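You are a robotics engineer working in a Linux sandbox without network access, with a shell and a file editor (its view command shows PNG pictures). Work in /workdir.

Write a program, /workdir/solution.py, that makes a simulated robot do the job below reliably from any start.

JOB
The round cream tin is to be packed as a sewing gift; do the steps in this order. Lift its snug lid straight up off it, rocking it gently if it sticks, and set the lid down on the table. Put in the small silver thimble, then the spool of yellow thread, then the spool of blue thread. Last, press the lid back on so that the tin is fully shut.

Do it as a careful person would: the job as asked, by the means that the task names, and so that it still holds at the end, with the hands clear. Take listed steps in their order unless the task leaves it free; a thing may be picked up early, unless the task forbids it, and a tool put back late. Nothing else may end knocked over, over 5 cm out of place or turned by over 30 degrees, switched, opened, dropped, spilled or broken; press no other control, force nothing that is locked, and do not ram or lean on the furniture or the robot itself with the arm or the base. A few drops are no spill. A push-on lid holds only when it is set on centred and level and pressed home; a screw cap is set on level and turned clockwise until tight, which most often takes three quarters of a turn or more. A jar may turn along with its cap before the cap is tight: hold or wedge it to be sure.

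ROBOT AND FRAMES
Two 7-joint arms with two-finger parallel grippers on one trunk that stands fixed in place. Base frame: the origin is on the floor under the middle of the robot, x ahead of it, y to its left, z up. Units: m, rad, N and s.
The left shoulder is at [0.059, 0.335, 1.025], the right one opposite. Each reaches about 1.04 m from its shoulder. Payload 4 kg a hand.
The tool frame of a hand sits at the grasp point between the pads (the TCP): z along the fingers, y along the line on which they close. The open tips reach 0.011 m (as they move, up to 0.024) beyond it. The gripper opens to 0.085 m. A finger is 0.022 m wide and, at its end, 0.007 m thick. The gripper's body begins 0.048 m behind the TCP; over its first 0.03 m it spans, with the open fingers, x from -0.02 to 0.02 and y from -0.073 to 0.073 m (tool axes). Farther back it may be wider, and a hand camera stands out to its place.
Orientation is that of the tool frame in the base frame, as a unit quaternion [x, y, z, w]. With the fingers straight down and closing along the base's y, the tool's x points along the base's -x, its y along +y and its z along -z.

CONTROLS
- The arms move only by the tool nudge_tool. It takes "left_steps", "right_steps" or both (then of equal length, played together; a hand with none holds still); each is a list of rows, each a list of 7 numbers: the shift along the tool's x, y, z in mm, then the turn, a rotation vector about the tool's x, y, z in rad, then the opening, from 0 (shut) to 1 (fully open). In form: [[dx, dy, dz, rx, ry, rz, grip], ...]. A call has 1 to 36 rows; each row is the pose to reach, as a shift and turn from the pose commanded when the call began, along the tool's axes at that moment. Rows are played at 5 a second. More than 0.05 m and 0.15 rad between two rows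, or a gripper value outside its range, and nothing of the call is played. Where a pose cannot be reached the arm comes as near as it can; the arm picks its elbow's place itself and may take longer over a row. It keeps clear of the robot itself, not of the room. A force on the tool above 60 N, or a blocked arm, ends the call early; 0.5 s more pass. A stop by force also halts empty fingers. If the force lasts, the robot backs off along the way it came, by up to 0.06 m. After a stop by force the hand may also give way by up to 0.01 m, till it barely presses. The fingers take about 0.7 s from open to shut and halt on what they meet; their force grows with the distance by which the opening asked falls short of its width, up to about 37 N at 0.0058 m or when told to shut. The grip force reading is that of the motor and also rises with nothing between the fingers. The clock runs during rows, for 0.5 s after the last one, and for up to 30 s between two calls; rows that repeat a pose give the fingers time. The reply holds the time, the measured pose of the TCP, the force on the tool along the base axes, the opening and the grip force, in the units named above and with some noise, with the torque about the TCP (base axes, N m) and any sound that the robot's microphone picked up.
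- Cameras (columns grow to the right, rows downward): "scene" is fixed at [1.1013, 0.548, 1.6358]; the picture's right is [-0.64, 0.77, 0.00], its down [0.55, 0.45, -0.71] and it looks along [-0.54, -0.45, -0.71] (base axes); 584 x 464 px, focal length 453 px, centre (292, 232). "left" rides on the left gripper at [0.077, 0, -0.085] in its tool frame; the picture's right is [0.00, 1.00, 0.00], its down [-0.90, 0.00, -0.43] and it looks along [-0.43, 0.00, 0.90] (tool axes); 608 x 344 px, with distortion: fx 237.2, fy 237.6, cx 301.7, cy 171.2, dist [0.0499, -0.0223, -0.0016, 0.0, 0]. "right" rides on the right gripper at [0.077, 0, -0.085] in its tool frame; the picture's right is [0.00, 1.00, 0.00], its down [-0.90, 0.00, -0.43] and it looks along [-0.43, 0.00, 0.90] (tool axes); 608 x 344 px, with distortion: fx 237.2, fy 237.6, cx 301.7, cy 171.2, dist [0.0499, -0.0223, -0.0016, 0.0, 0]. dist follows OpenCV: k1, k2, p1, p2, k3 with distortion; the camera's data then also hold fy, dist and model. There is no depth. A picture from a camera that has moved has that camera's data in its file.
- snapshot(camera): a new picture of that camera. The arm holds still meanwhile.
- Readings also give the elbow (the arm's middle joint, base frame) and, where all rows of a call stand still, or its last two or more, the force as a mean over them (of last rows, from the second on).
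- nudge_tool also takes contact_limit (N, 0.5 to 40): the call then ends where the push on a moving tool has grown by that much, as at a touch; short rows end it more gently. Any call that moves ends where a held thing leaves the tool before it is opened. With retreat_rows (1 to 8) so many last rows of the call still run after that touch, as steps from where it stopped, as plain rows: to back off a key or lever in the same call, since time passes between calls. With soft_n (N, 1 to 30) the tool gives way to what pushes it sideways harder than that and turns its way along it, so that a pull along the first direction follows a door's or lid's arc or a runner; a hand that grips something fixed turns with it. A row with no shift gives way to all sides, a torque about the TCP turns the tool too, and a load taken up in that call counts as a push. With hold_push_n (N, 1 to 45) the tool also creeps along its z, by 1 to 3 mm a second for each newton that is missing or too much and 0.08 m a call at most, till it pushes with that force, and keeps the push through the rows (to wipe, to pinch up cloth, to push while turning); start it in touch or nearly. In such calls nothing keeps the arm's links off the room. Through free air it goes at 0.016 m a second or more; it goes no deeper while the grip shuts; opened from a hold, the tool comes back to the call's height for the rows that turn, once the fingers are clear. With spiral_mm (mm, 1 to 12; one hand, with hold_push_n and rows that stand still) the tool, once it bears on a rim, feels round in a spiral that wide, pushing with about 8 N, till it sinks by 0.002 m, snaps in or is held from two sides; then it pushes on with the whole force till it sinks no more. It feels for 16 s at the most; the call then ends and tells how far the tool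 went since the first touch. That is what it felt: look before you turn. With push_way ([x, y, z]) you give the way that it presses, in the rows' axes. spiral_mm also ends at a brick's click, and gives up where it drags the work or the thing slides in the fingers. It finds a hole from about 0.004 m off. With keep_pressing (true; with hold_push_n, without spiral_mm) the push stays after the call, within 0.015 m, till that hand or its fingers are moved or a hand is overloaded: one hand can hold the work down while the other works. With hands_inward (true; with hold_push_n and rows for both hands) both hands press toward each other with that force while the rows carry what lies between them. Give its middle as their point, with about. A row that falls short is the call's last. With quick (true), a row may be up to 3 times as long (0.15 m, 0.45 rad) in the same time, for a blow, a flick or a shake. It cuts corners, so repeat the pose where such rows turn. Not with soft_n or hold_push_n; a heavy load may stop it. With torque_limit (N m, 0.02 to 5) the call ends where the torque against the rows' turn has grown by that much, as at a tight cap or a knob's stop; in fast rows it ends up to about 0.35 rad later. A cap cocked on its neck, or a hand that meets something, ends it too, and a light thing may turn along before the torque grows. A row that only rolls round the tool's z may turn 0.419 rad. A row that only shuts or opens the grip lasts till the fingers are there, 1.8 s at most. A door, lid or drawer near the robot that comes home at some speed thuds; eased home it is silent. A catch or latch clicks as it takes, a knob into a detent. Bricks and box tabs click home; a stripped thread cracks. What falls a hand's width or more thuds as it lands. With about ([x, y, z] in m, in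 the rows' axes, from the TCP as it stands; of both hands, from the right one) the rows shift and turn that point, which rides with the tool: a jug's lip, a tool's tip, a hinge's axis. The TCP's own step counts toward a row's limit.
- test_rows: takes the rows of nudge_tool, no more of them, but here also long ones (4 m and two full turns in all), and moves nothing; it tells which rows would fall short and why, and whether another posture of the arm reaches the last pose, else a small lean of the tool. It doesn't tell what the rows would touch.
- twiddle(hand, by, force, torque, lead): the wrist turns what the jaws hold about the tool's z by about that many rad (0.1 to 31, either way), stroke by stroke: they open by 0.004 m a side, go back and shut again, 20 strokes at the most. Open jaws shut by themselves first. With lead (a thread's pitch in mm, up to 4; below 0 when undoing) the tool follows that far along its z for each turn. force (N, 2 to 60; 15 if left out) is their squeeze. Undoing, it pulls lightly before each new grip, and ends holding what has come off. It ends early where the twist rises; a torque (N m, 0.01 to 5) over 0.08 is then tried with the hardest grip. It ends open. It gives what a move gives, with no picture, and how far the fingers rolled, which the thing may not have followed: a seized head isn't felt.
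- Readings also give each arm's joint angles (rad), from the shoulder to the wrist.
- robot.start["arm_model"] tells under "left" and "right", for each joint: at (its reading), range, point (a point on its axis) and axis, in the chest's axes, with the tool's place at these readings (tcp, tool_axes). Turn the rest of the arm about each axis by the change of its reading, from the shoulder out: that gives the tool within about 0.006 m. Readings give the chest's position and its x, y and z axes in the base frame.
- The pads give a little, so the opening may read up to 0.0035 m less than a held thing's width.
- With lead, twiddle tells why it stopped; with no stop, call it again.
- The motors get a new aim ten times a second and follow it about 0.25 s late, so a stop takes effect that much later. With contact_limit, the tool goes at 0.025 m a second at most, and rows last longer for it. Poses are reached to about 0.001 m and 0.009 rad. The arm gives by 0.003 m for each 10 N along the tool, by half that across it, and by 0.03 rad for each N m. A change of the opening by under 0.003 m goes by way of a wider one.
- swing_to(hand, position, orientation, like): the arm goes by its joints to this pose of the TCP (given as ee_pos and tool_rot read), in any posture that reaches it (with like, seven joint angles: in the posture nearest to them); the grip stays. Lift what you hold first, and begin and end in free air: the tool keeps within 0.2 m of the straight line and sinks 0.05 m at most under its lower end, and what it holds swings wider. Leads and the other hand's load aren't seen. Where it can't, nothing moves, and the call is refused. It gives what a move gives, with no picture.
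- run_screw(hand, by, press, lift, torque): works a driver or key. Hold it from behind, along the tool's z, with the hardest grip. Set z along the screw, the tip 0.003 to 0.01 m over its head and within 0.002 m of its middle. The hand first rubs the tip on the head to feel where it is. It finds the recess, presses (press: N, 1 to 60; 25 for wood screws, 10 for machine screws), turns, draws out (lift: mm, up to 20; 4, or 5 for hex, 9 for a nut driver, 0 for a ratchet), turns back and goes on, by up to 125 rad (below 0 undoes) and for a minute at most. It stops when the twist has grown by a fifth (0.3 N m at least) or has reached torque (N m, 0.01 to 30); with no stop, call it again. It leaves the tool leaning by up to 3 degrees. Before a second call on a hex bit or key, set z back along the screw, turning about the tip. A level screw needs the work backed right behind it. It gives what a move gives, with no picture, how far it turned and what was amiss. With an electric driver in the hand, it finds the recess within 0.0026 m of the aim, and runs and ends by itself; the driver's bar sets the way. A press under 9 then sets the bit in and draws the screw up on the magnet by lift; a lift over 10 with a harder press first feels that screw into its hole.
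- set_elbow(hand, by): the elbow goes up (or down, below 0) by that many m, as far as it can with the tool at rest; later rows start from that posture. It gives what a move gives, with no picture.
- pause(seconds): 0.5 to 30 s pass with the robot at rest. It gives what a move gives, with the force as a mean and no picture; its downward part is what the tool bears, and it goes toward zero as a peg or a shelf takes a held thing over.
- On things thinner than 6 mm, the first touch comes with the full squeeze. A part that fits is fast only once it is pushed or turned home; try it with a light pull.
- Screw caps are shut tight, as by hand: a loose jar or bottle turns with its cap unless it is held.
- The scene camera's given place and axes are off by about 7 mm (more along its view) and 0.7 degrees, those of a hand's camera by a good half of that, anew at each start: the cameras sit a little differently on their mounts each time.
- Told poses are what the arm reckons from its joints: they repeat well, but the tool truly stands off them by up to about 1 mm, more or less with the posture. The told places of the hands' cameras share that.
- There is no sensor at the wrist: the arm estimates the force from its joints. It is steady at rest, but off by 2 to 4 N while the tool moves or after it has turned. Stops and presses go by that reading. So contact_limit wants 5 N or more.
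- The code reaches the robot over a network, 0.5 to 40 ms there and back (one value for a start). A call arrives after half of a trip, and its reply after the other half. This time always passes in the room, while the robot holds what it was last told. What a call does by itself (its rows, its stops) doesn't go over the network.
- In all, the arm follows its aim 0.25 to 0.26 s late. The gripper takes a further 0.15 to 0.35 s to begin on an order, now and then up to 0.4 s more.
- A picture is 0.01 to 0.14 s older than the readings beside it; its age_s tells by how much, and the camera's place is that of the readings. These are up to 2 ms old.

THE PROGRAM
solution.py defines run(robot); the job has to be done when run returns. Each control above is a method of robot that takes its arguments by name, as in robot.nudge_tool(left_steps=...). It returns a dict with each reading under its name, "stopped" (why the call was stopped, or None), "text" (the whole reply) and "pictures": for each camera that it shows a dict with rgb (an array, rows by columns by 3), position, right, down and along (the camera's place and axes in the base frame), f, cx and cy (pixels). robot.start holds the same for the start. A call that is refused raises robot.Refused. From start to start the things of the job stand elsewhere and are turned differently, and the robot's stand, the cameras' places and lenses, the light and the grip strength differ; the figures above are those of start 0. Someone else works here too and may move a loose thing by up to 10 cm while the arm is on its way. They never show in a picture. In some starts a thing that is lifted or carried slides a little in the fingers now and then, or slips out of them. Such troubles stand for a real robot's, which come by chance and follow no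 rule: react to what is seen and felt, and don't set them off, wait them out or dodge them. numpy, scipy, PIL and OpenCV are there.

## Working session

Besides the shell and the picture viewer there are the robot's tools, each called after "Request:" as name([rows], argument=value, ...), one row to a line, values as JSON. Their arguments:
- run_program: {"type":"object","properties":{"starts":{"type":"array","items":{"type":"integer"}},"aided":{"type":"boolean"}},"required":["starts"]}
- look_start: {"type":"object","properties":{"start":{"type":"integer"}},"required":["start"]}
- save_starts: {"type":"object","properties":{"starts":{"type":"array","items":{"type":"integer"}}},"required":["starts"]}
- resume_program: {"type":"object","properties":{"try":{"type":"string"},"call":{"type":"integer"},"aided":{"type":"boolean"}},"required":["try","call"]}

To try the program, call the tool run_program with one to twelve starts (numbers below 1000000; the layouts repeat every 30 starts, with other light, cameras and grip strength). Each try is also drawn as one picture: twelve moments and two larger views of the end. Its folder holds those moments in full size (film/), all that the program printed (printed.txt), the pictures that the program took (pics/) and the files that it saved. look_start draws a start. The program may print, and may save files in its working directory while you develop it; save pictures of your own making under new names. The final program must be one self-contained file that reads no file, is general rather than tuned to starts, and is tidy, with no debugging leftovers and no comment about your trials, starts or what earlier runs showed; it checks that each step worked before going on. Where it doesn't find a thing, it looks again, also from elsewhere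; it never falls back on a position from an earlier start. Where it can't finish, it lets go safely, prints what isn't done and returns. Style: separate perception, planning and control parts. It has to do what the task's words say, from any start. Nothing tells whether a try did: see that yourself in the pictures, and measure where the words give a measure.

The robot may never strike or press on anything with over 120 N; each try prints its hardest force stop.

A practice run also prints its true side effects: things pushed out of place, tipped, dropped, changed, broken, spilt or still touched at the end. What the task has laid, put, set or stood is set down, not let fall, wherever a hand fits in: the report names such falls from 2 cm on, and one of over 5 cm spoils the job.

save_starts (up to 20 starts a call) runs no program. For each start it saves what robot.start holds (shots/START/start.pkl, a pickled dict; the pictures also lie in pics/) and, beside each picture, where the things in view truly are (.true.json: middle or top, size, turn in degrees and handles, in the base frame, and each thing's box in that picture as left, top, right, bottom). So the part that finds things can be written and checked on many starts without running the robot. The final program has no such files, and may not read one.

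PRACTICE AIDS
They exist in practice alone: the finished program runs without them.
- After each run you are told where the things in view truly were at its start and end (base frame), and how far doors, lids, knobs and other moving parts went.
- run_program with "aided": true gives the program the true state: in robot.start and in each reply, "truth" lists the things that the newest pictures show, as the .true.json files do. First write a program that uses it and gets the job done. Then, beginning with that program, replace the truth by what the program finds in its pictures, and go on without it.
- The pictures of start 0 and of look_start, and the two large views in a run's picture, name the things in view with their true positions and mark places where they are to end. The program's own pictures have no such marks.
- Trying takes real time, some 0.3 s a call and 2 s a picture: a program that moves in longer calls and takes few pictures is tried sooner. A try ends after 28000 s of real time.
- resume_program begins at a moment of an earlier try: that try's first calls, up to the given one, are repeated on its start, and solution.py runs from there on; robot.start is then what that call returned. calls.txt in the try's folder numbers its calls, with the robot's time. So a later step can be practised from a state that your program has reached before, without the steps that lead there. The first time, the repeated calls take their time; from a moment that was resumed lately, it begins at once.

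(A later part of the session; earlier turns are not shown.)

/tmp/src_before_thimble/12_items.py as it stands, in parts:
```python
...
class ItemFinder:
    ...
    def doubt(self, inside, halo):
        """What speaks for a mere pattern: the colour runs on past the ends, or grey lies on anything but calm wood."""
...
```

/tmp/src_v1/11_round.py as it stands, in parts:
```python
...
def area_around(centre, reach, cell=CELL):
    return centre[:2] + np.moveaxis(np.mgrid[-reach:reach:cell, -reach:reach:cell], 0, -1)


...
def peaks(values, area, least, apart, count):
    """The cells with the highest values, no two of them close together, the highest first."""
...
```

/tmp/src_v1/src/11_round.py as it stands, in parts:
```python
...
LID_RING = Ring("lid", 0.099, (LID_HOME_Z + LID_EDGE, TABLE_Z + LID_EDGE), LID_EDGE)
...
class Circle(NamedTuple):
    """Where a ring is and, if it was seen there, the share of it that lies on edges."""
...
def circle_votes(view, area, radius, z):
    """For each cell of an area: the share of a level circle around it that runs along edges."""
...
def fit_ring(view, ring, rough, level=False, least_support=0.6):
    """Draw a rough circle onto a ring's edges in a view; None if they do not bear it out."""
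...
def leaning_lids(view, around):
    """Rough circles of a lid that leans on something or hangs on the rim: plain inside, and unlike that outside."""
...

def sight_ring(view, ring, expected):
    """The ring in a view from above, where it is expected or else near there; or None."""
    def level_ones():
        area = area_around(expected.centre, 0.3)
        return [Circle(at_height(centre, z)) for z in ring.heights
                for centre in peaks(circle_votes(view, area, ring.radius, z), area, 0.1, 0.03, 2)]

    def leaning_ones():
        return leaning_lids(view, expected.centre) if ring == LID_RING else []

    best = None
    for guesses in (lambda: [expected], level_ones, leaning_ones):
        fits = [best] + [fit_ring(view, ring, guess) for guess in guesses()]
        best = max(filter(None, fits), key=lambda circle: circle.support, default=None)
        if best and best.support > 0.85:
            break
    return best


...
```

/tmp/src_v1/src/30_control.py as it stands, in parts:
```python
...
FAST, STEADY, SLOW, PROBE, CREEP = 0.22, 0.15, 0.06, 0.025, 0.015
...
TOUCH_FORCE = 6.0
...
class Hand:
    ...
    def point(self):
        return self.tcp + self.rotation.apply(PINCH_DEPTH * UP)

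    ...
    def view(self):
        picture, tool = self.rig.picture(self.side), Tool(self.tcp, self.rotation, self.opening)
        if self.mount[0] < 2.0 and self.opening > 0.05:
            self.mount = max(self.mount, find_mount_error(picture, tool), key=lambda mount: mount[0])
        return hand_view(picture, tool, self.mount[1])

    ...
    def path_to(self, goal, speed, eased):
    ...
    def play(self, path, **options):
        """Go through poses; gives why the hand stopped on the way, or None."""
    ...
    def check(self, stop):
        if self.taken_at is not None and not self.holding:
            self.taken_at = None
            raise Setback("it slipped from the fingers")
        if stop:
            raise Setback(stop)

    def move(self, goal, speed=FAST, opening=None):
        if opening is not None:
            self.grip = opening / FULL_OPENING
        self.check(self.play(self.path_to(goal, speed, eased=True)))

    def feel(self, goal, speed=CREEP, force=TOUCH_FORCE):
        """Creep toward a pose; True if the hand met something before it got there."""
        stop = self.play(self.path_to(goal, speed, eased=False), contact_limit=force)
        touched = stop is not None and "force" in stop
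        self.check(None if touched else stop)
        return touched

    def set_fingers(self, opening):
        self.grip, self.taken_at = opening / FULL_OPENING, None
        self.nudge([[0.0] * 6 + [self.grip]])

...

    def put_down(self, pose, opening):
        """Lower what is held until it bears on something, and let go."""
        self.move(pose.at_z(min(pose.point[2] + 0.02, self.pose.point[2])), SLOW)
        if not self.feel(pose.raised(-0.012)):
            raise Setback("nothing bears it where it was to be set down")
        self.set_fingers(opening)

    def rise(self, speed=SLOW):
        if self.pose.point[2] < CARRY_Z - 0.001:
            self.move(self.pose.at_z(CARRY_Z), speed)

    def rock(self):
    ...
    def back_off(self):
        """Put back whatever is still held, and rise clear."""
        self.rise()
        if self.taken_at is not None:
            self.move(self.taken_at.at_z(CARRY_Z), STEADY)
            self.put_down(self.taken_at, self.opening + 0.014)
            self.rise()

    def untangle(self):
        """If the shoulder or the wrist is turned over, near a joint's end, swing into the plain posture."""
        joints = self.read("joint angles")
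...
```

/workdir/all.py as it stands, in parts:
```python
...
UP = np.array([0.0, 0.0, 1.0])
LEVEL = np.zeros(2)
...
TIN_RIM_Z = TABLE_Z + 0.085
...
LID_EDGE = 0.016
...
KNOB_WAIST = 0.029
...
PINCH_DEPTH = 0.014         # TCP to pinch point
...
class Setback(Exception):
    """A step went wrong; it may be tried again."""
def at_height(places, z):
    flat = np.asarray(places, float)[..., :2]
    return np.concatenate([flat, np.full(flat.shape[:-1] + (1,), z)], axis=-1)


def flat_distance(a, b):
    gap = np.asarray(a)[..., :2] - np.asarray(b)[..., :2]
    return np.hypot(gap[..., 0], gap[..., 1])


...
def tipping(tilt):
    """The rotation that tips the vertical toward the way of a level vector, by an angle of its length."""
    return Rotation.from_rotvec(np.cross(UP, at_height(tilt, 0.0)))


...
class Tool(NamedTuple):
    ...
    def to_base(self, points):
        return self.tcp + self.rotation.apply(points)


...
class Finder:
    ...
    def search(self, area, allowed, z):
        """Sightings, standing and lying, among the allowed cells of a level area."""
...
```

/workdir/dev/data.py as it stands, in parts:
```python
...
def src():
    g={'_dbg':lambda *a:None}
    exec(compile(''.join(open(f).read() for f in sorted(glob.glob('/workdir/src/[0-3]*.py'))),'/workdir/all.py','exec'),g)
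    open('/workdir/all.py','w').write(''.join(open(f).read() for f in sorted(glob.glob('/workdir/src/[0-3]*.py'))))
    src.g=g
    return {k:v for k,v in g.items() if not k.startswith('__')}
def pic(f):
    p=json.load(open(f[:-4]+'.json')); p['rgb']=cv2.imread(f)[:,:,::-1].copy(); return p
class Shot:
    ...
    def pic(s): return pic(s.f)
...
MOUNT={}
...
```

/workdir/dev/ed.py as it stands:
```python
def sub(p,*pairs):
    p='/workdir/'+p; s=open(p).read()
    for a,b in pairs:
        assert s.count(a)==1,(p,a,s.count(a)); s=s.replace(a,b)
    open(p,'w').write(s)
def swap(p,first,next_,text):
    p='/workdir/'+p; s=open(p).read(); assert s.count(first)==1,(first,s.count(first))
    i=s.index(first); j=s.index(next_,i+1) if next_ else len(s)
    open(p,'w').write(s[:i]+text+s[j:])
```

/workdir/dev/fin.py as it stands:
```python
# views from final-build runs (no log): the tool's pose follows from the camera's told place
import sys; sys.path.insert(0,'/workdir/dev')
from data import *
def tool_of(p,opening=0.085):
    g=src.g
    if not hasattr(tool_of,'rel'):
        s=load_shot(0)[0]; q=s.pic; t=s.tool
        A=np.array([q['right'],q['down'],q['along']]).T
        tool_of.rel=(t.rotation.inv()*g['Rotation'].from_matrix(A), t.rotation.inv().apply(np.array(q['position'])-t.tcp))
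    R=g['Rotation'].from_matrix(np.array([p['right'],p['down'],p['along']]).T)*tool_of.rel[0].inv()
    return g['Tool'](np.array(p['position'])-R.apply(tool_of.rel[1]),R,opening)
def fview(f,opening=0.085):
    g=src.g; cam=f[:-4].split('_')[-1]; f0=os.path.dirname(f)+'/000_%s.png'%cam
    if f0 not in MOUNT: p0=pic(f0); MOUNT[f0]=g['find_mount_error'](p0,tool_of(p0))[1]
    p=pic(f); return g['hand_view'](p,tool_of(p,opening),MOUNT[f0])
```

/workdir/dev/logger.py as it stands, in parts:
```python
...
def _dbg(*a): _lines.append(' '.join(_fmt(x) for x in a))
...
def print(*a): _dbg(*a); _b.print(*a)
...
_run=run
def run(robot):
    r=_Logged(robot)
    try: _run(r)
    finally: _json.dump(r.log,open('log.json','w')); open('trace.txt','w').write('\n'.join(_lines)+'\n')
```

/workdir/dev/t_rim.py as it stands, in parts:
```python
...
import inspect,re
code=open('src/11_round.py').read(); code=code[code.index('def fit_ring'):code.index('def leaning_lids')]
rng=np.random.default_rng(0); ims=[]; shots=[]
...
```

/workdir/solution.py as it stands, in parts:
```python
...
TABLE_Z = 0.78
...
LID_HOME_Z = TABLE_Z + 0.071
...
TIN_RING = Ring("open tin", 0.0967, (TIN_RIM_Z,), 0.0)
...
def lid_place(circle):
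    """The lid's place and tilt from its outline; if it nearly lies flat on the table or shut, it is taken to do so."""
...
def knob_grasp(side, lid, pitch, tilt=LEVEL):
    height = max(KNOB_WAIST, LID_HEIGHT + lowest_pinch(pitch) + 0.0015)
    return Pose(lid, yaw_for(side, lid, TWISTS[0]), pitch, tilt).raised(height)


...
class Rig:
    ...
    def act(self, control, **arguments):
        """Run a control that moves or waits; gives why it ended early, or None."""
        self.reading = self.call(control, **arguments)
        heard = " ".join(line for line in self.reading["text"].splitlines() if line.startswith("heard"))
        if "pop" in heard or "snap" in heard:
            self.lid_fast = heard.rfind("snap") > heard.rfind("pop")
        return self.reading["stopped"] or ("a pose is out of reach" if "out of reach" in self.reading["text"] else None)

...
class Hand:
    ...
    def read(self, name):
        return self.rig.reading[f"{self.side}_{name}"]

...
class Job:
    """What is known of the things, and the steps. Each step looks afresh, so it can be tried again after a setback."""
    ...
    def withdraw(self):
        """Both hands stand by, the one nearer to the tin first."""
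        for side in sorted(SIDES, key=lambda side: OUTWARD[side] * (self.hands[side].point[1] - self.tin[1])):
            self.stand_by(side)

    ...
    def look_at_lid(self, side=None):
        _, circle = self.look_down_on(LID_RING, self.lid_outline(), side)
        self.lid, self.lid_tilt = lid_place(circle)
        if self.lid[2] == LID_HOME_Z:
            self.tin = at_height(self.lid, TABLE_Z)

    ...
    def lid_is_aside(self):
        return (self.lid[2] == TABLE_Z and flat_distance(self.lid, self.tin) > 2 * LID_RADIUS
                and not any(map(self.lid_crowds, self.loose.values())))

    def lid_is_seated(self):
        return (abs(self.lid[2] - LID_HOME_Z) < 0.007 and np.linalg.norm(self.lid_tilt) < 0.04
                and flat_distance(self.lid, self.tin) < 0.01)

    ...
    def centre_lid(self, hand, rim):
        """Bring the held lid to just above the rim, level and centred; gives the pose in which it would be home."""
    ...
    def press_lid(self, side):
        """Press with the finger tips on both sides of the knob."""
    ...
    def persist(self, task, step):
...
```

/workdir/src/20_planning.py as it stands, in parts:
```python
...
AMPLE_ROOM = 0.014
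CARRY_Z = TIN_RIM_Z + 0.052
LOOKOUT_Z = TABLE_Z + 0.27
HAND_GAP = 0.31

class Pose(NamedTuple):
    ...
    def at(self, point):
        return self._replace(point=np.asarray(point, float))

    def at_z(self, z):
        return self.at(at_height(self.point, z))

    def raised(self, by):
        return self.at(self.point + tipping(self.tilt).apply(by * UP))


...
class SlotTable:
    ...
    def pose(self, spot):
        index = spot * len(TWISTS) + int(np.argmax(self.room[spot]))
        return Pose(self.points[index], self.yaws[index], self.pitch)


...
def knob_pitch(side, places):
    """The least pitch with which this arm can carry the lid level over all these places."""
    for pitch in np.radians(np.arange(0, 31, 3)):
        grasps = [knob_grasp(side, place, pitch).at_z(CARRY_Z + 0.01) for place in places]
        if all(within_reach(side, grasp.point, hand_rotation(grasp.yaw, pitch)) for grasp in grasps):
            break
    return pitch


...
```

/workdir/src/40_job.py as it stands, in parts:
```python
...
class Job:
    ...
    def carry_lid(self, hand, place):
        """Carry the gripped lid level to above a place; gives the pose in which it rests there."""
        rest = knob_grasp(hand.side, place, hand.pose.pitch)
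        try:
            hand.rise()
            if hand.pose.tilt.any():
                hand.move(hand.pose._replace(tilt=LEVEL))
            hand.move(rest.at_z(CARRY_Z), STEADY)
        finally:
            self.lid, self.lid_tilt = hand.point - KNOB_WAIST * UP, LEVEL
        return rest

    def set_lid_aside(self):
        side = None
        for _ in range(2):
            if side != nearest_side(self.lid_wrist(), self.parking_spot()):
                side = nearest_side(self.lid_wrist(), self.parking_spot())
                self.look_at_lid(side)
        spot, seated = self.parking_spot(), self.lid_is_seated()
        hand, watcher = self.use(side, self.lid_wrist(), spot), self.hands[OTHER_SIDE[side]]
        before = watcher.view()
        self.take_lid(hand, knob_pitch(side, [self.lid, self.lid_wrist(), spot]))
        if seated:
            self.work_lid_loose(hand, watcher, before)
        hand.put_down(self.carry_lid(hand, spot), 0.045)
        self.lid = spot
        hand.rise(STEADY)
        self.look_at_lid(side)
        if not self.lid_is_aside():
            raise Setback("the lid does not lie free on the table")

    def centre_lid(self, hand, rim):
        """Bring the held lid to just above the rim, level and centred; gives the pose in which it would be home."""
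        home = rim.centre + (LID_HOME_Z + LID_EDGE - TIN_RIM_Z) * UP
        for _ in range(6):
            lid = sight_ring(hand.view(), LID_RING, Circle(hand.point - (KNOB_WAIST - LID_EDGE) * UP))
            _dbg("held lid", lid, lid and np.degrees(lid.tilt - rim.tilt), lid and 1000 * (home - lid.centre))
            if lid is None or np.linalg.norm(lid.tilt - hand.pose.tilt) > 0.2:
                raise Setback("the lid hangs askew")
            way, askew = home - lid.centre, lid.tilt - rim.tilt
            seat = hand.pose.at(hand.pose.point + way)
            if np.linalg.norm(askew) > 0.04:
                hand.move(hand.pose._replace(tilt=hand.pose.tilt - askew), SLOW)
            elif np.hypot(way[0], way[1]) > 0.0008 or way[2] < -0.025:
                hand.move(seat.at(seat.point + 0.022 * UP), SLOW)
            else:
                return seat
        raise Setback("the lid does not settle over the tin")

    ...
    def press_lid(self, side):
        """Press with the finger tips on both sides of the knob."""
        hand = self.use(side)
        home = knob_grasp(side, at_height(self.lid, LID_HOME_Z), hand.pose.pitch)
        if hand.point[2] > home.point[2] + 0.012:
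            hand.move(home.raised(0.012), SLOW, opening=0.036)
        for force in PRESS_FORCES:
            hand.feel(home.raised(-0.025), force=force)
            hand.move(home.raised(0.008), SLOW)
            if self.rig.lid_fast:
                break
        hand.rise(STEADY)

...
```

```bash
cd /workdir && cp -r src /tmp/src_v2 && cat > /tmp/e1.py <<'E'
import sys; sys.path.insert(0,'/workdir/dev')
from ed import sub
sub('src/11_round.py',
('''def sight_ring(view, ring, expected):
    """The ring in a view from above, where it is expected or else near there; or None."""
    def level_ones():
        area = area_around(expected.centre, 0.3)
        return [Circle(at_height(centre, z)) for z in ring.heights
                for centre in peaks(circle_votes(view, area, ring.radius, z), area, 0.1, 0.03, 2)]

    def leaning_ones():
        return leaning_lids(view, expected.centre) if ring == LID_RING else []

    best = None
    for guesses in (lambda: [expected], level_ones, leaning_ones):
        fits = [best] + [fit_ring(view, ring, guess) for guess in guesses()]
        best = max(filter(None, fits), key=lambda circle: circle.support, default=None)
        if best and best.support > 0.85:
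            break
    return best
''','''def best_fit(view, ring, *batches):
    """The best fit to a ring from batches of rough circles, or None; the next batch is tried while there is doubt."""
    best = None
    for batch in batches:
        fits = [best] + [fit_ring(view, ring, rough) for rough in batch]
        best = max(filter(None, fits), key=lambda circle: circle.support, default=None)
        if best and best.support > 0.85:
            break
    return best


def sight_ring(view, ring, expected):
    """The ring in a view from above, where it is expected or else near there; or None."""
    def level_ones():
        area = area_around(expected.centre, 0.3)
        for z in ring.heights:
            for centre in peaks(circle_votes(view, area, ring.radius, z), area, 0.1, 0.03, 2):
                yield Circle(at_height(centre, z))

    def leaning_ones():
        if ring == LID_RING:
            yield from leaning_lids(view, expected.centre)

    return best_fit(view, ring, [expected], level_ones(), leaning_ones())


def sight_held_lid(view, pinch):
    """The outline of the lid that hangs from a pinch point, where it may have slid down and tipped; or None."""
    def hanging(slide, tilts):
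        for tilt in tilts:
            yield Circle(pinch - tipping(tilt).apply((KNOB_WAIST - LID_EDGE + slide) * UP), tilt)

    askew = [tilt for tilt in area_around(LEVEL, 0.4, 0.1).reshape(-1, 2) if np.linalg.norm(tilt) < 0.38]
    return best_fit(view, LID_RING, hanging(0.0, [LEVEL]), hanging(0.003, askew), hanging(0.008, askew))
'''))
sub('src/20_planning.py',
('''CARRY_Z = TIN_RIM_Z + 0.052
''','''CARRY_Z = TIN_RIM_Z + 0.052
LID_CARRY_Z = TIN_RIM_Z + 0.075     # clears the rim even with the lid tipped in the fingers
'''),
('.at_z(CARRY_Z + 0.01) for place','.at_z(LID_CARRY_Z + 0.005) for place'))
sub('src/30_control.py',
('''    def put_down(self, pose, opening):
        """Lower what is held until it bears on something, and let go."""
        self.move(pose.at_z(min(pose.point[2] + 0.02, self.pose.point[2])), SLOW)
        if not self.feel(pose.raised(-0.012)):
            raise Setback("nothing bears it where it was to be set down")
        self.set_fingers(opening)

    def rise(self, speed=SLOW):
        if self.pose.point[2] < CARRY_Z - 0.001:
            self.move(self.pose.at_z(CARRY_Z), speed)
''','''    def lower(self, pose):
        """Lower what is held toward a pose until it bears on something."""
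        near = pose.at_z(min(pose.point[2] + 0.015, self.pose.point[2]))
        if not (self.feel(near, PROBE, 2 * TOUCH_FORCE) or self.feel(pose.raised(-0.012))):
            raise Setback("nothing bears it where it was to be set down")

    def put_down(self, pose, opening):
        self.lower(pose)
        if self.point[2] > pose.point[2] + 0.03:
            raise Setback("something is in the way where it was to be set down")
        self.set_fingers(opening)

    def rise(self, speed=SLOW, z=CARRY_Z):
        if self.pose.point[2] < z - 0.001:
            self.move(self.pose.at_z(z), speed)
'''),
('''        self.rise()
        if self.taken_at is not None:
            self.move(self.taken_at.at_z(CARRY_Z), STEADY)
            self.put_down(self.taken_at, self.opening + 0.014)
            self.rise()
''','''        if self.taken_at is not None:
            self.rise(z=LID_CARRY_Z)
            self.move(self.taken_at.at_z(LID_CARRY_Z), STEADY)
            self.lower(self.taken_at)
            self.set_fingers(self.opening + 0.014)
        self.rise()
'''))
sub('src/40_job.py',
('''            hand.rise()
            if hand.pose.tilt.any():
                hand.move(hand.pose._replace(tilt=LEVEL))
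            hand.move(rest.at_z(CARRY_Z), STEADY)
        finally:
            self.lid, self.lid_tilt = hand.point - KNOB_WAIST * UP, LEVEL
        return rest
''','''            hand.rise(z=LID_CARRY_Z)
            if hand.pose.tilt.any():
                hand.move(hand.pose._replace(tilt=LEVEL))
            hand.move(rest.at_z(LID_CARRY_Z), STEADY)
        finally:
            self.lid, self.lid_tilt = hand.point - KNOB_WAIST * UP, LEVEL
        return rest

    @staticmethod
    def level_lid(hand, level=LEVEL):
        """Tip the hand until the lid that it holds lies level; gives the lid's outline, or None if that fails."""
        for _ in range(4):
            lid = sight_held_lid(hand.view(), hand.point)
            _dbg("held lid", lid, lid and np.degrees(lid.tilt - level), lid and 1000 * (lid.centre - hand.point))
            if lid is None or np.linalg.norm(lid.tilt - hand.pose.tilt) > 0.38:
                break
            if np.linalg.norm(lid.tilt - level) < 0.04:
                return lid
            hand.move(hand.pose._replace(tilt=hand.pose.tilt + level - lid.tilt), SLOW)
        return None
'''),
('''        hand.put_down(self.carry_lid(hand, spot), 0.045)
''','''        rest = self.carry_lid(hand, spot)
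        if self.level_lid(hand):
            rest = rest._replace(tilt=hand.pose.tilt)
        hand.put_down(rest, 0.045)
'''),
('''        for _ in range(6):
            lid = sight_ring(hand.view(), LID_RING, Circle(hand.point - (KNOB_WAIST - LID_EDGE) * UP))
            _dbg("held lid", lid, lid and np.degrees(lid.tilt - rim.tilt), lid and 1000 * (home - lid.centre))
            if lid is None or np.linalg.norm(lid.tilt - hand.pose.tilt) > 0.2:
                raise Setback("the lid hangs askew")
            way, askew = home - lid.centre, lid.tilt - rim.tilt
            seat = hand.pose.at(hand.pose.point + way)
            if np.linalg.norm(askew) > 0.04:
                hand.move(hand.pose._replace(tilt=hand.pose.tilt - askew), SLOW)
            elif np.hypot(way[0], way[1]) > 0.0008 or way[2] < -0.025:
                hand.move(seat.at(seat.point + 0.022 * UP), SLOW)
            else:
                return seat
''','''        for _ in range(5):
            lid = self.level_lid(hand, rim.tilt)
            if lid is None:
                raise Setback("the lid hangs askew")
            seat = hand.pose.at(hand.pose.point + home - lid.centre)
            if flat_distance(home, lid.centre) < 0.0008 and lid.centre[2] < home[2] + 0.025:
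                return seat
            hand.move(seat.at(seat.point + 0.022 * UP), SLOW)
'''),
('''        if hand.point[2] > home.point[2] + 0.012:
''','''        if hand.point[2] > home.point[2] + 0.012 or hand.pose.tilt.any():
'''))
E
python /tmp/e1.py && sh dev/build.sh && cat > /tmp/t2.py <<'E'
import sys,time; sys.path.insert(0,'/workdir/dev')
from fin import *
globals().update(src())
np.set_printoptions(precision=4,suppress=True)
rng=np.random.default_rng(0)
for f in ['runs/032_start328/pics/126_left.png','runs/025_start213/pics/121_right.png']:
    v=fview(f,0.021); t=tool_of(pic(f),0.021); point=t.to_base(PINCH_DEPTH*UP)
    t0=time.time(); c=sight_held_lid(v,point); print(f,c,time.time()-t0)
    ok=0
    for i in range(20):
        # pretend the camera is turned about the pinch point and shifted: the lid then has another tilt
        import copy; w=copy.copy(v); R=Rotation.from_rotvec(np.r_[rng.uniform(-.15,.15,2),rng.uniform(-3,3)*0])
        w.position=point+R.apply(v.position-point)+rng.uniform(-1,1,3)*[.004,.004,.003]; w.axes=R.apply(v.axes)
        d=sight_held_lid(w,point)
        n=R.apply(tipping(c.tilt).apply(UP))
        good=d is not None and np.linalg.norm(tipping(d.tilt).apply(UP)-n)<0.02
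        ok+=good
        if not good: print('miss',n,d)
    print(ok)
E
python /tmp/t2.py
```

```text
1769 solution.py
runs/032_start328/pics/126_left.png Circle(centre=array([0.6393, 0.045 , 0.8973]), tilt=array([0.0349, 0.176 ]), support=np.float64(0.9830508474576272)) 2.000192642211914
20
runs/025_start213/pics/121_right.png Circle(centre=array([ 0.6422, -0.0515,  0.8995]), tilt=array([-0.0445,  0.1671]), support=np.float64(0.9454545454545454)) 1.3042278289794922
20
```

```bash
cd /workdir && ls runs/032_start328/pics | grep png | tr '\n' ' '; echo; ls runs/025_start213/pics | grep png | tr '\n' ' '; echo; grep -n snapshot runs/032_start328/calls.txt | awk '{print NR": "$0}' | sed -n 22,40p; grep -n snapshot runs/025_start213/calls.txt | awk '{print NR": "$0}' | sed -n 22,44p; cat runs/025_start213/printed.txt
```

```text
000_left.png 000_right.png 000_scene.png 004_left.png 005_right.png 008_left.png 009_right.png 011_left.png 016_right.png 027_left.png 030_left.png 032_left.png 036_left.png 043_left.png 051_left.png 055_right.png 057_right.png 061_right.png 068_right.png 076_right.png 078_right.png 082_right.png 088_right.png 096_right.png 099_left.png 100_right.png 103_left.png 105_left.png 112_left.png 114_left.png 115_right.png 117_left.png 120_left.png 125_right.png 126_left.png 140_left.png 142_left.png 144_left.png 146_left.png 147_right.png 149_left.png 165_left.png 167_left.png 169_left.png 170_right.png 173_left.png 188_left.png 190_left.png 192_left.png 193_right.png 195_left.png 211_left.png 213_left.png 215_left.png 216_right.png 218_left.png 
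000_left.png 000_right.png 000_scene.png 003_left.png 004_right.png 007_right.png 008_left.png 010_right.png 015_left.png 026_right.png 030_left.png 033_left.png 037_left.png 043_left.png 051_left.png 055_right.png 059_right.png 063_right.png 066_right.png 069_right.png 073_right.png 079_right.png 087_right.png 089_right.png 093_right.png 099_right.png 107_right.png 109_right.png 110_left.png 112_right.png 114_right.png 120_left.png 121_right.png 130_right.png 132_left.png 133_right.png 134_scene.png 136_right.png 138_right.png 140_right.png 141_left.png 143_right.png 146_right.png 151_left.png 152_right.png 155_right.png 162_right.png 
22: 78:78 148.1 s snapshot
23: 79:79 148.2 s snapshot
24: 81:81 150.6 s snapshot
25: 83:83 152.6 s snapshot
26: 89:89 161.0 s snapshot
27: 91:91 163.7 s snapshot
28: 92:92 163.7 s snapshot
29: 94:94 166.1 s snapshot
30: 96:96 168.1 s snapshot
31: 101:101 176.8 s snapshot
32: 102:102 176.9 s snapshot
33: 113:113 197.7 s snapshot
34: 115:115 201.4 s snapshot
35: 117:117 203.0 s snapshot
36: 119:119 204.4 s snapshot
37: 120:120 204.5 s snapshot
38: 122:122 206.5 s snapshot
39: 136:136 227.4 s snapshot
40: 138:138 229.0 s snapshot
22: 74:74 136.5 s snapshot
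23: 79:79 146.7 s snapshot
24: 85:85 161.0 s snapshot
25: 87:87 162.8 s snapshot
26: 88:88 162.8 s snapshot
27: 90:90 165.8 s snapshot
28: 92:92 167.8 s snapshot
29: 97:97 177.2 s snapshot
30: 98:98 177.2 s snapshot
31: 105:105 192.9 s snapshot
32: 107:107 196.9 s snapshot
33: 108:108 197.0 s snapshot
34: 109:109 197.0 s snapshot
35: 111:111 199.2 s snapshot
36: 113:113 200.8 s snapshot
37: 115:115 203.7 s snapshot
38: 116:116 203.8 s snapshot
39: 118:118 206.8 s snapshot
40: 120:120 208.7 s snapshot
41: 125:125 218.1 s snapshot
42: 126:126 218.2 s snapshot
43: 128:128 219.8 s snapshot
44: 135:135 229.2 s snapshot
Setback in 'press the lid on': the lid hangs askew.
The tin is packed and shut.
```

```bash
cd /workdir && cat > dev/resume_lid.py <<'E'
# builds a solution.py that goes on from "lid held above the tin"; usage: run-dir tin-picture lid-picture mode
import sys; sys.path.insert(0,'/workdir/dev')
from fin import *
globals().update(src())
d,ft,fl,mode=sys.argv[1:5]; side=ft[:-4].split('_')[1]
v=fview(f'{d}/pics/{ft}'); t=tool_of(pic(f'{d}/pics/{ft}')); rim=sight_ring(v,TIN_RING,Circle(at_height(t.tcp,TIN_RIM_Z)))
w=fview(f'{d}/pics/{fl}'); t=tool_of(pic(f'{d}/pics/{fl}')); lid=lid_place(sight_ring(w,LID_RING,Circle(at_height(t.tcp,TABLE_Z+LID_EDGE))))
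print(rim,lid)
tail=f'''
def run(robot):
    job = Job(robot)
    job.rig.act("pause", seconds=0.5)
    job.rig.lid_fast = False
    side = "{side}"
    hand = job.hands[side]; hand.grip = 0
    hand.mount = (3, np.array({MOUNT[d+'/pics/000_'+side+'.png'].tolist()}))
    spot = np.array({lid[0].tolist()})
    hand.taken_at = knob_grasp(side, spot, 0.0)
    rim = Circle(np.array({rim.centre.tolist()}), np.array({rim.tilt.tolist()}))
    job.tin = at_height(rim.centre, TABLE_Z)
    if "{mode}" == "seat":
        job.carry_lid(hand, job.tin)
        seat = job.centre_lid(hand, rim)
        if hand.feel(seat.at(seat.point + 0.004 * UP)) and hand.point[2] > seat.point[2] + 0.007:
            raise Setback("the lid caught on the rim")
        hand.set_fingers(0.036)
        job.lid = at_height(job.tin, LID_HOME_Z)
        job.press_lid(side)
        job.look_at_lid(side)
        print(job.lid_is_seated(), job.lid, job.rig.lid_fast)
    else:
        rest = job.carry_lid(hand, spot)
        if job.level_lid(hand):
            rest = rest._replace(tilt=hand.pose.tilt)
        hand.put_down(rest, 0.045)
        job.lid = spot
        hand.rise(STEADY)
        job.look_at_lid(side)
        print(job.lid_is_aside(), job.lid - spot)
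        job.persist("close", job.close_tin)
    job.withdraw()
'''
s=''.join(open(f).read() for f in sorted(glob.glob('/workdir/src/*.py')))
open('/workdir/solution.py','w').write(s+tail+open('/workdir/dev/logger.py').read())
E
python dev/resume_lid.py runs/032_start328 114_left.png 117_left.png seat
```

```text
Circle(centre=array([0.63976334, 0.04821036, 0.8653181 ]), tilt=array([0.00340556, 0.00336216]), support=np.float64(1.0)) (array([0.65116267, 0.29372276, 0.78      ]), array([0., 0.]))
```

Request:
resume_program(try="032_start328", call=100)

```text
start 328: the program crashed; ended at 190 s after 11 calls; force stops 0; side effects: none; picture: runs/033_start328/film.png
truly, at the start (base frame, m): button tin middle [0.64, 0.05, 0.822], turned -90.0 degrees; thimble middle [0.651, 0.49, 0.791], turned -139.0 degrees; thread spool middle [0.71, -0.115, 0.801], turned 55.0 degrees; thread spool middle [0.695, -0.301, 0.801], turned 123.0 degrees; lid middle [0.64, 0.05, 0.868], turned -90.0 degrees
truly, at the end (base frame, m): button tin middle [0.64, 0.05, 0.822], turned -90.0 degrees; lid middle [0.64, 0.05, 0.869], turned -96.0 degrees; spare crest button middle [0.815, 0.11, 0.785], turned 40.0 degrees; spare crest button middle [0.83, 0.15, 0.785], turned -70.0 degrees; spare crest button middle [0.885, 0.16, 0.785], turned -150.0 degrees; white dish middle [0.84, 0.31, 0.79], turned -90.0 degrees; sewn crest button middle [0.92, -0.211, 0.786], turned -89.0 degrees; marking chalk middle [1.023, 0.133, 0.786], turned -70.0 degrees; fine brass chain middle [0.968, -0.188, 0.788]; sewn crest button middle [0.955, -0.21, 0.786], turned -58.0 degrees; chain-nose pliers middle [1.014, -0.136, 0.788], turned -103.0 degrees; thread spool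 middle [0.97, 0.305, 0.801], turned -90.0 degrees
truly, parts that move: chain-nose pliers grip turns from 17 (shut) to 0 (open) degrees: 17 at the start, 17 to 17 on the way, 17 at the end; chain-nose pliers grip turns from 21 (shut) to 0 (open) degrees: 20.8 at the start, 20.8 to 20.8 on the way, 20.8 at the end; chain-nose pliers grip turns from 17 (shut) to 0 (open) degrees: 17 at the start, 17 to 17 on the way, 17 at the end
Traceback (most recent call last):
  File "solution.py", line 1106, in call
    return getattr(self.robot, control)(**arguments)
           ~~~~~~~~~~~~~~~~~~~~~~~~~~~~^^^^^^^^^^^^^
  File "solution.py", line 1780, in call
    r=s.inject(name,kw) or getattr(s._r,name)(**kw); s.n+=1
                           ~~~~~~~~~~~~~~~~~~^^^^^^
Refused: row 1 steps farther than a row can; nothing moved

The above exception was the direct cause of the following exception:

Traceback (most recent call last):
  File "solution.py", line 1801, in run
    try: _run(r)
         ~~~~^^^
  File "solution.py", line 1718, in run
    job.press_lid(side)
    ~~~~~~~~~~~~~^^^^^^
  File "solution.py", line 1548, in press_lid
    hand = self.use(side)
  File "solution.py", line 1320, in use
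    self.stand_by(other, HAND_GAP + max(OUTWARD[other] * (place[1] - self.tin[1]) for place in (self.tin, *places)))
    ~~~~~~~~~~~~~^^^^^^^^^^^^^^^^^^^^^^^^^^^^^^^^^^^^^^^^^^^^^^^^^^^^^^^^^^^^^^^^^^^^^^^^^^^^^^^^^^^^^^^^^^^^^^^^^^^
  File "solution.py", line 1312, in stand_by
    hand.move(pose, opening=FULL_OPENING)
    ~~~~~~~~~^^^^^^^^^^^^^^^^^^^^^^^^^^^^
  File "solution.py", line 1214, in move
    self.check(self.play(self.path_to(goal, speed, eased=True)))
               ~~~~~~~~~^^^^^^^^^^^^^^^^^^^^^^^^^^^^^^^^^^^^^^^
  File "solution.py", line 1193, in play
    stop = self.nudge(rows, **options)
  File "solution.py", line 1167, in nudge
    return self.rig.act("nudge_tool", **{f"{self.side}_steps": rows}, **options)
           ~~~~~~~~~~~~^^^^^^^^^^^^^^^^^^^^^^^^^^^^^^^^^^^^^^^^^^^^^^^^^^^^^^^^^
  File "solution.py", line 1112, in act
    self.reading = self.call(control, **arguments)
                   ~~~~~~~~~^^^^^^^^^^^^^^^^^^^^^^
  File "solution.py", line 1108, in call
    raise Setback(f"{control} was refused: {refusal}") from refusal
<run_path>.Setback: nudge_tool was refused: row 1 steps farther than a row can; nothing moved
```

```bash
cd /workdir && cat runs/033_start328/trace.txt | cut -c1-220; sed -i 's/^    hand = job.hands\[side\]; hand.grip = 0$/    hand = job.hands[side]; hand.grip = 0; other = job.hands[OTHER_SIDE[side]]; other.pose = other.pose._replace(pitch=0.2)/' dev/resume_lid.py && python dev/resume_lid.py runs/032_start328 114_left.png 117_left.png seat
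```

```text
  #2 179.3  move<rise<carry_lid L [0.6395, 0.0478, 0.9535] F [-0.7, -0.3, -0.4] o 0.0204 q7 2.648   
  #3 180.7  move<carry_lid L [0.6395, 0.0478, 0.9538] F [-1.4, 0.7, -1.1] o 0.0204 q7 2.639   
  #4  snap 1 left level_lid<centre_lid
held lid c[0.6392, 0.045, 0.9208] s[0.033, 0.187] sup0.98 [ 1.6897 10.5025] [ -0.3579  -2.6572 -18.9592]
  #5 183.9 cpu1.7 move<level_lid<centre_lid L [0.6388, 0.0459, 0.9537] F [-0.7, 0.6, -1.2] o 0.0204 q7 2.634   
  #6  snap 2 left level_lid<centre_lid
held lid c[0.639, 0.0485, 0.9202] s[0.012, 0.032] sup0.98 [0.5103 1.6683] [ -0.1504   0.0986 -19.7193]
  #7 185.7  move<centre_lid L [0.6399, 0.0455, 0.9228] F [-1.2, -0.1, -0.4] o 0.0204 q7 2.601   
  #8  snap 3 left level_lid<centre_lid
held lid c[0.6399, 0.0481, 0.8893] s[0.012, 0.034] sup1.00 [0.5164 1.7339] [ -0.3431   0.1262 -19.6791]
  #9 187.7  feel L [0.6397, 0.0458, 0.9047] F [0.1, 1.3, -1.9] o 0.0204 q7 2.583   
  #10 188.8  set_fingers L [0.6396, 0.045, 0.9051] F [0.6, 0.3, -1.1] o 0.0363 q7 2.583   
Circle(centre=array([0.63976334, 0.04821036, 0.8653181 ]), tilt=array([0.00340556, 0.00336216]), support=np.float64(1.0)) (array([0.65116267, 0.29372276, 0.78      ]), array([0., 0.]))
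```

Request:
resume_program(try="032_start328", call=100)

```text
start 328: the program ran to its end; ended at 195 s after 14 calls; force stops 0; side effects: none; picture: runs/034_start328/film.png
truly, at the start (base frame, m): button tin middle [0.64, 0.05, 0.822], turned -90.0 degrees; thimble middle [0.651, 0.49, 0.791], turned -139.0 degrees; thread spool middle [0.71, -0.115, 0.801], turned 55.0 degrees; thread spool middle [0.695, -0.301, 0.801], turned 123.0 degrees; lid middle [0.64, 0.05, 0.868], turned -90.0 degrees
truly, at the end (base frame, m): button tin middle [0.64, 0.05, 0.822], turned -90.0 degrees; lid middle [0.64, 0.05, 0.868], turned -92.0 degrees; white dish middle [0.84, 0.31, 0.79], turned -90.0 degrees
True [0.639  0.0488 0.851 ] True
```

```bash
cd /workdir && cat runs/034_start328/trace.txt | cut -c1-220 | tail -9; grep -h "held lid" runs/0[12]*/trace.txt runs/03[01]*/trace.txt | python -c "
import sys,re,numpy as np
v=[]
for l in sys.stdin:
    m=re.search(r'sup\S+ \[([^\]]+)\]',l)
    if m: v.append(np.hypot(*map(float,m.group(1).split()[:2])))
print(len(v),np.percentile(v,[50,90,99,100]))"; python dev/resume_lid.py runs/025_start213 109_right.png 112_right.png park
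```

```text
  #8 185.8  set_fingers L [0.6402, 0.0491, 0.8991] F [-0.6, 1.0, -1.2] o 0.0363 q7 2.594   
  #9 188.2  feel<press_lid L [0.6396, 0.0486, 0.8934] F [-1.0, -0.5, 2.6] o 0.0355 q7 2.59 stopped in row 10 (left hand): TOUCH ['heard: snap'] 
  #10 189.6  move<press_lid L [0.6406, 0.0488, 0.9018] F [1.3, -1.8, -0.5] o 0.0355 q7 2.597   
  #11 190.9  move<rise<press_lid L [0.6399, 0.0482, 0.9301] F [0.0, -0.3, -1.3] o 0.0355 q7 2.615   
  #12 192.2  move<look_down_on<look_at_lid L [0.6403, 0.0486, 0.9553] F [0.0, -0.9, -0.3] o 0.0851 q7 2.635   
  #13  snap 3 left look_down_on<look_at_lid
ring lid c[0.639, 0.0488, 0.8671] s[-0.005, 0.009] sup0.98
True [0.639  0.0488 0.851 ] True
  #14 195.0  move<stand_by<withdraw L [0.5154, 0.3581, 1.0622] F [-0.1, -0.9, -1.6] o 0.0851 q7 2.646   
125 [0.7863728  1.13033453 2.30906527 3.19168737]
Circle(centre=array([ 0.64024887, -0.04841209,  0.86392066]), tilt=array([-0.00755715, -0.02040011]), support=np.float64(0.9294117647058824)) (array([ 0.6463313 , -0.40300221,  0.78      ]), array([0., 0.]))
```

Request:
resume_program(try="025_start213", call=96)

```text
start 213: the program ran to its end; ended at 231 s after 35 calls; force stops 0; side effects: none; picture: runs/035_start213/film.png
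truly, at the start (base frame, m): button tin middle [0.64, -0.05, 0.822], turned -90.0 degrees; thimble middle [0.613, 0.309, 0.791], turned 124.0 degrees; thread spool middle [0.661, -0.187, 0.801], turned 65.0 degrees; thread spool middle [0.542, -0.232, 0.801], turned 114.0 degrees; lid middle [0.64, -0.05, 0.868], turned -90.0 degrees
truly, at the end (base frame, m): button tin middle [0.64, -0.05, 0.822], turned -90.0 degrees; thimble middle [0.622, -0.049, 0.795], turned 92.0 degrees; thread spool middle [0.658, -0.059, 0.805], turned -161.0 degrees; thread spool middle [0.623, -0.086, 0.805], turned 6.0 degrees; lid middle [0.64, -0.05, 0.868], turned -94.0 degrees; white dish middle [0.84, 0.21, 0.79], turned -90.0 degrees; button middle [0.685, -0.02, 0.786], turned -57.0 degrees; button middle [0.695, -0.06, 0.786], turned -24.0 degrees
truly, parts that move: chain-nose pliers grip turns from 21 (shut) to 0 (open) degrees: 20.8 at the start, 20.8 to 20.8 on the way, 20.8 at the end; chain-nose pliers grip turns from 17 (shut) to 0 (open) degrees: 17 at the start, 17 to 17 on the way, 17 at the end
True [0.0018 0.0029 0.    ]
```

```bash
cd /workdir && cat runs/034_start328/trace.txt | cut -c1-200 | head -10; echo; cat runs/035_start213/trace.txt | cut -c1-200
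```

```text
  #2 179.3  move<rise<carry_lid L [0.6395, 0.048, 0.9547] F [-0.3, -0.5, -0.6] o 0.0204 q7 2.649   
  #3 180.7  move<carry_lid L [0.6395, 0.0479, 0.954] F [-1.6, 0.7, -1.0] o 0.0204 q7 2.641   
  #4  snap 1 left level_lid<centre_lid
held lid c[0.6392, 0.0478, 0.9269] s[-0.003, 0.007] sup0.98 [-0.3483  0.2179] [ -0.3042  -0.0983 -13.1221]
  #5 182.7  move<centre_lid L [0.6393, 0.0487, 0.9165] F [-0.1, 0.1, 1.4] o 0.0204 q7 2.615   
  #6  snap 2 left level_lid<centre_lid
held lid c[0.6392, 0.0484, 0.8894] s[-0.004, 0.008] sup1.00 [-0.445   0.2726] [ -0.0919  -0.2536 -13.0522]
  #7 184.7  feel L [0.6402, 0.0491, 0.8989] F [-1.5, 1.4, -2.5] o 0.0204 q7 2.594   
  #8 185.8  set_fingers L [0.6402, 0.0491, 0.8991] F [-0.6, 1.0, -1.2] o 0.0363 q7 2.594   
  #9 188.2  feel<press_lid L [0.6396, 0.0486, 0.8934] F [-1.0, -0.5, 2.6] o 0.0355 q7 2.59 stopped in row 10 (left hand): TOUCH ['heard: snap'] 

  #2 179.7  move<rise<carry_lid R [0.6408, -0.0496, 0.9537] F [-1.7, -0.4, -3.0] o 0.02 q7 2.639   
  #3 183.2  move<carry_lid R [0.6448, -0.4029, 0.9545] F [0.1, 1.4, -1.0] o 0.02 q7 2.581   
  #4  snap 1 right level_lid
held lid c[0.6447, -0.4048, 0.9234] s[0.057, 0.172] sup0.95 [3.2839 9.8272] [ -0.1105  -1.883  -17.0972]
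  #5 186.3 cpu1.5 move<level_lid R [0.6444, -0.4049, 0.9549] F [-0.3, 1.3, -3.3] o 0.02 q7 2.658   
  #6  snap 2 right level_lid
held lid c[0.6462, -0.4018, 0.9239] s[0.002, 0.003] sup0.98 [0.1001 0.1471] [  1.0227   0.782  -17.2356]
  #7 191.7  feel<lower<put_down R [0.6441, -0.4055, 0.8389] F [0.5, -0.3, -0.5] o 0.02 q7 2.616   
  #8 193.6  feel<lower<put_down R [0.6442, -0.4046, 0.8261] F [-0.3, 1.0, -0.3] o 0.02 q7 2.615 stopped in row 7 (right hand): TOUCH  
  #9 194.9  set_fingers<put_down R [0.6452, -0.4045, 0.8263] F [-1.4, 0.7, 1.3] o 0.0447 q7 2.613   
  #10 196.8  move<rise R [0.6449, -0.4042, 0.9313] F [-0.9, 1.7, -1.7] o 0.0447 q7 2.644   
  #11 198.4  move<look_down_on<look_at_lid R [0.6471, -0.4025, 0.9542] F [-1.0, 1.3, -0.3] o 0.0848 q7 2.573   
  #12  snap 3 right look_down_on<look_at_lid
ring lid c[0.6481, -0.4001, 0.7945] s[-0.013, -0.006] sup1.00
True [0.0018 0.0029 0.    ]
  #13 201.3  move<look_down_on<look_into_tin R [0.6417, -0.0479, 0.9532] F [-2.3, 0.8, -1.8] o 0.0848 q7 2.637   
  #14  snap 4 right look_down_on<look_into_tin<seat_lid
ring open tin c[0.6403, -0.0486, 0.8644] s[-0.009, -0.02] sup0.94
  #15  snap 5 left seat_lid<close_tin
  #16 204.4  move<look_down_on<look_at_lid R [0.6483, -0.4002, 0.9539] F [0.4, 0.9, 0.9] o 0.0848 q7 2.578   
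  #17  snap 6 right look_down_on<look_at_lid<seat_lid
ring lid c[0.6485, -0.4, 0.7952] s[-0.011, -0.007] sup1.00
  #18 206.4  move<take_lid<seat_lid R [0.6493, -0.3999, 0.8436] F [-1.0, 0.7, 0.6] o 0.0395 q7 2.515   
  #19  snap 7 right take_lid<seat_lid<close_tin
lid close c[0.6472, -0.401, 0.7943] s[-0.016, -0.004] sup1.00
  #20 207.9  feel<pick<take_lid R [0.6477, -0.4007, 0.8236] F [1.3, 0.7, -0.1] o 0.0395 q7 2.505   
  #21 209.3  set_fingers<pick<take_lid R [0.6476, -0.4007, 0.8236] F [1.6, 0.2, 0.9] o 0.0205 q7 2.505   
  #22 212.6  move<rise<carry_lid R [0.648, -0.3998, 0.9543] F [0.8, 0.4, -1.4] o 0.0205 q7 2.581   
  #23 216.1  move<carry_lid<seat_lid R [0.642, -0.0482, 0.953] F [-1.3, -0.7, -1.5] o 0.0205 q7 2.637   
  #24  snap 8 left seat_lid<close_tin
stayed 0.99141663 1.0
  #25  snap 9 right level_lid<centre_lid<seat_lid
held lid c[0.6415, -0.0473, 0.9239] s[-0.017, -0.018] sup0.94 [-0.4282  0.0928] [ -0.4634   0.9195 -15.1095]
  #26 218.0  move<centre_lid<seat_lid R [0.6409, -0.0493, 0.9184] F [-1.6, -0.4, -2.4] o 0.0205 q7 2.608   
  #27  snap 10 right level_lid<centre_lid<seat_lid
held lid c[0.6402, -0.0484, 0.8891] s[-0.02, -0.017] sup1.00 [-0.6236  0.166 ] [ -0.6628   0.8838 -15.2729]
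  #28 220.0  feel<seat_lid<close_tin R [0.6405, -0.0494, 0.8985] F [-1.1, 0.6, 0.8] o 0.0205 q7 2.599   
  #29 221.3  set_fingers<seat_lid<close_tin R [0.6409, -0.05, 0.8996] F [0.2, 0.8, 2.2] o 0.0365 q7 2.597   
  #30 223.8  feel<press_lid<close_tin R [0.6408, -0.0487, 0.8937] F [-1.6, -0.1, 5.6] o 0.03 q7 2.592 stopped in row 10 (right hand): TOUCH ['heard: snap'] 
  #31 225.1  move<press_lid<close_tin R [0.6401, -0.0495, 0.9008] F [0.6, 0.1, -2.0] o 0.0365 q7 2.601   
  #32 226.4  move<rise<press_lid R [0.6401, -0.0491, 0.9297] F [1.9, 0.2, -3.0] o 0.0365 q7 2.621   
  #33 227.8  move<look_down_on<look_at_lid R [0.6399, -0.0487, 0.9545] F [-0.1, -0.3, -1.0] o 0.0853 q7 2.639   
  #34  snap 11 right look_down_on<look_at_lid<close_tin
ring lid c[0.6398, -0.0482, 0.8652] s[-0.015, -0.018] sup0.98
  #35 230.6  move<stand_by<withdraw R [0.5157, -0.3578, 1.0631] F [3.0, 0.1, -2.7] o 0.0853 q7 2.641   
```

```bash
cd /workdir && python dev/resume_lid.py runs/025_start213 109_right.png 112_right.png seat
```

```text
Circle(centre=array([ 0.64024887, -0.04841209,  0.86392066]), tilt=array([-0.00755715, -0.02040011]), support=np.float64(0.9294117647058824)) (array([ 0.6463313 , -0.40300221,  0.78      ]), array([0., 0.]))
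```

Request:
resume_program(try="025_start213", call=96)

```text
start 213: the program crashed; ended at 193 s after 13 calls; force stops 0; side effects: none; picture: runs/036_start213/film.png
truly, at the start (base frame, m): button tin middle [0.64, -0.05, 0.822], turned -90.0 degrees; thimble middle [0.613, 0.309, 0.791], turned 124.0 degrees; thread spool middle [0.661, -0.187, 0.801], turned 65.0 degrees; thread spool middle [0.542, -0.232, 0.801], turned 114.0 degrees; lid middle [0.64, -0.05, 0.868], turned -90.0 degrees
truly, at the end (base frame, m): button tin middle [0.64, -0.05, 0.822], turned -90.0 degrees; thimble middle [0.621, -0.049, 0.795], turned 92.0 degrees; thread spool middle [0.658, -0.059, 0.805], turned -161.0 degrees; thread spool middle [0.623, -0.086, 0.805], turned 6.0 degrees; lid middle [0.64, -0.05, 0.868], turned -92.0 degrees; button middle [0.685, -0.02, 0.786], turned -57.0 degrees; button middle [0.695, -0.06, 0.786], turned -24.0 degrees; button middle [0.67, -0.1, 0.786], turned 9.0 degrees; spare crest button middle [0.815, 0.01, 0.785], turned 40.0 degrees; spare crest button middle [0.83, 0.05, 0.785], turned -70.0 degrees; spare crest button middle [0.885, 0.06, 0.785], turned -150.0 degrees; white dish middle [0.84, 0.21, 0.79], turned -90.0 degrees; sewn crest button middle [0.92, -0.311, 0.786], turned -89.0 degrees; marking chalk middle [1.023, 0.033, 0.786], turned -70.0 degrees; fine brass chain middle [0.968, -0.288, 0.788]; sewn crest button middle [0.955, -0.31, 0.786], turned -58.0 degrees
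Traceback (most recent call last):
  File "solution.py", line 1801, in run
    try: _run(r)
         ~~~~^^^
  File "solution.py", line 1718, in run
    job.press_lid(side)
    ~~~~~~~~~~~~~^^^^^^
  File "solution.py", line 1554, in press_lid
    hand.move(home.raised(0.008), SLOW)
    ~~~~~~~~~^^^^^^^^^^^^^^^^^^^^^^^^^^
  File "solution.py", line 1214, in move
    self.check(self.play(self.path_to(goal, speed, eased=True)))
    ~~~~~~~~~~^^^^^^^^^^^^^^^^^^^^^^^^^^^^^^^^^^^^^^^^^^^^^^^^^^
  File "solution.py", line 1209, in check
    raise Setback(stop)
<run_path>.Setback: stopped in row 3 (right hand): the held thing left the tool; the commanded pose is now the measured one
```

```bash
cd /workdir && cat runs/036_start213/trace.txt | cut -c1-200
```

```text
  #2 179.7  move<rise<carry_lid R [0.6406, -0.0495, 0.9542] F [-1.2, -0.6, -2.8] o 0.0205 q7 2.639   
  #3 181.0  move<carry_lid R [0.6402, -0.0484, 0.9536] F [-1.4, -0.8, -1.7] o 0.0205 q7 2.637   
  #4  snap 1 right level_lid<centre_lid
held lid c[0.6409, -0.0487, 0.9235] s[-0.021, 0.055] sup0.96 [-0.7628  4.3472] [  0.705   -0.3313 -16.0518]
  #5 182.4  move<level_lid<centre_lid R [0.6408, -0.0493, 0.9544] F [-3.1, 1.9, -3.0] o 0.0205 q7 2.653   
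  #6  snap 2 right level_lid<centre_lid
held lid c[0.6408, -0.0473, 0.9246] s[-0.014, -0.024] sup1.00 [-0.37   -0.1807] [  0.1553   0.9415 -15.8325]
  #7 184.4  move<centre_lid R [0.6398, -0.0505, 0.9173] F [-2.9, 1.7, -2.2] o 0.0205 q7 2.621   
  #8  snap 3 right level_lid<centre_lid
held lid c[0.6399, -0.0481, 0.8872] s[-0.018, -0.021] sup0.98 [-0.5717 -0.0417] [  0.3157   1.3096 -16.1549]
  #9 186.2  feel R [0.64, -0.0508, 0.8997] F [0.4, -0.2, -1.5] o 0.0205 q7 2.613   
  #10 187.4  set_fingers R [0.6401, -0.0508, 0.8999] F [0.9, -0.5, -0.1] o 0.0365 q7 2.613   
  #11 188.7  move<press_lid R [0.64, -0.0485, 0.9062] F [2.2, -0.4, -1.5] o 0.0365 q7 2.594   
  #12 191.5  feel<press_lid R [0.6403, -0.0481, 0.8933] F [-3.3, -0.3, 2.1] o 0.0355 q7 2.585 stopped in row 11 (right hand): TOUCH ['heard: snap'] 
  #13 192.6  move<press_lid R [0.6394, -0.0492, 0.8945] F [0.0, 0.1, 2.4] o 0.0355 q7 2.585 stopped in row 3 (right hand): the held thing left the tool  
```

```bash
cd /workdir && grep -l "left the tool" runs/*/trace.txt | wc -l; grep -h "left the tool" runs/*/trace.txt | awk '{print $3,$4}' | sed 's/cpu[0-9.]* //' | awk '{print $1}' | sort | uniq -c; cat > /tmp/e2.py <<'E'
import sys; sys.path.insert(0,'/workdir/dev')
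from ed import sub
sub('src/30_control.py',
('''        self.check(self.play(self.path_to(goal, speed, eased=True)))
''','''        stop = self.play(self.path_to(goal, speed, eased=True))
        if stop and "left the tool" in stop and self.taken_at is None:
            # Open fingers have merely come off what they pressed on.
            stop = self.play(self.path_to(goal, speed, eased=True))
        self.check(stop)
'''))
E
python /tmp/e2.py; python dev/resume_lid.py runs/032_start328 114_left.png 117_left.png seat
```

```text
52
      2 move
      7 move<carry_lid<seat_lid
     21 move<carry_lid<set_lid_aside
     65 move<pack
      1 move<press_lid
      4 move<rise<carry_lid
Circle(centre=array([0.63976334, 0.04821036, 0.8653181 ]), tilt=array([0.00340556, 0.00336216]), support=np.float64(1.0)) (array([0.65116267, 0.29372276, 0.78      ]), array([0., 0.]))
```

Request:
resume_program(try="032_start328", call=100)

```text
start 328: the program ran to its end; ended at 195 s after 14 calls; force stops 0; side effects: none; picture: runs/037_start328/film.png
truly, at the start (base frame, m): button tin middle [0.64, 0.05, 0.822], turned -90.0 degrees; thimble middle [0.651, 0.49, 0.791], turned -139.0 degrees; thread spool middle [0.71, -0.115, 0.801], turned 55.0 degrees; thread spool middle [0.695, -0.301, 0.801], turned 123.0 degrees; lid middle [0.64, 0.05, 0.868], turned -90.0 degrees
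truly, at the end (base frame, m): button tin middle [0.64, 0.05, 0.822], turned -90.0 degrees; lid middle [0.64, 0.05, 0.868], turned -93.0 degrees; white dish middle [0.84, 0.31, 0.79], turned -90.0 degrees
True [0.6394 0.0487 0.851 ] True
```

Request:
resume_program(try="032_start328", call=100)

```text
start 328: the program ran to its end; ended at 195 s after 14 calls; force stops 0; side effects: none; picture: runs/038_start328/film.png
truly, at the start (base frame, m): button tin middle [0.64, 0.05, 0.822], turned -90.0 degrees; thimble middle [0.651, 0.49, 0.791], turned -139.0 degrees; thread spool middle [0.71, -0.115, 0.801], turned 55.0 degrees; thread spool middle [0.695, -0.301, 0.801], turned 123.0 degrees; lid middle [0.64, 0.05, 0.868], turned -90.0 degrees
truly, at the end (base frame, m): button tin middle [0.64, 0.05, 0.822], turned -90.0 degrees; lid middle [0.64, 0.05, 0.868], turned -93.0 degrees; white dish middle [0.84, 0.31, 0.79], turned -90.0 degrees
True [0.6391 0.0485 0.851 ] True
```

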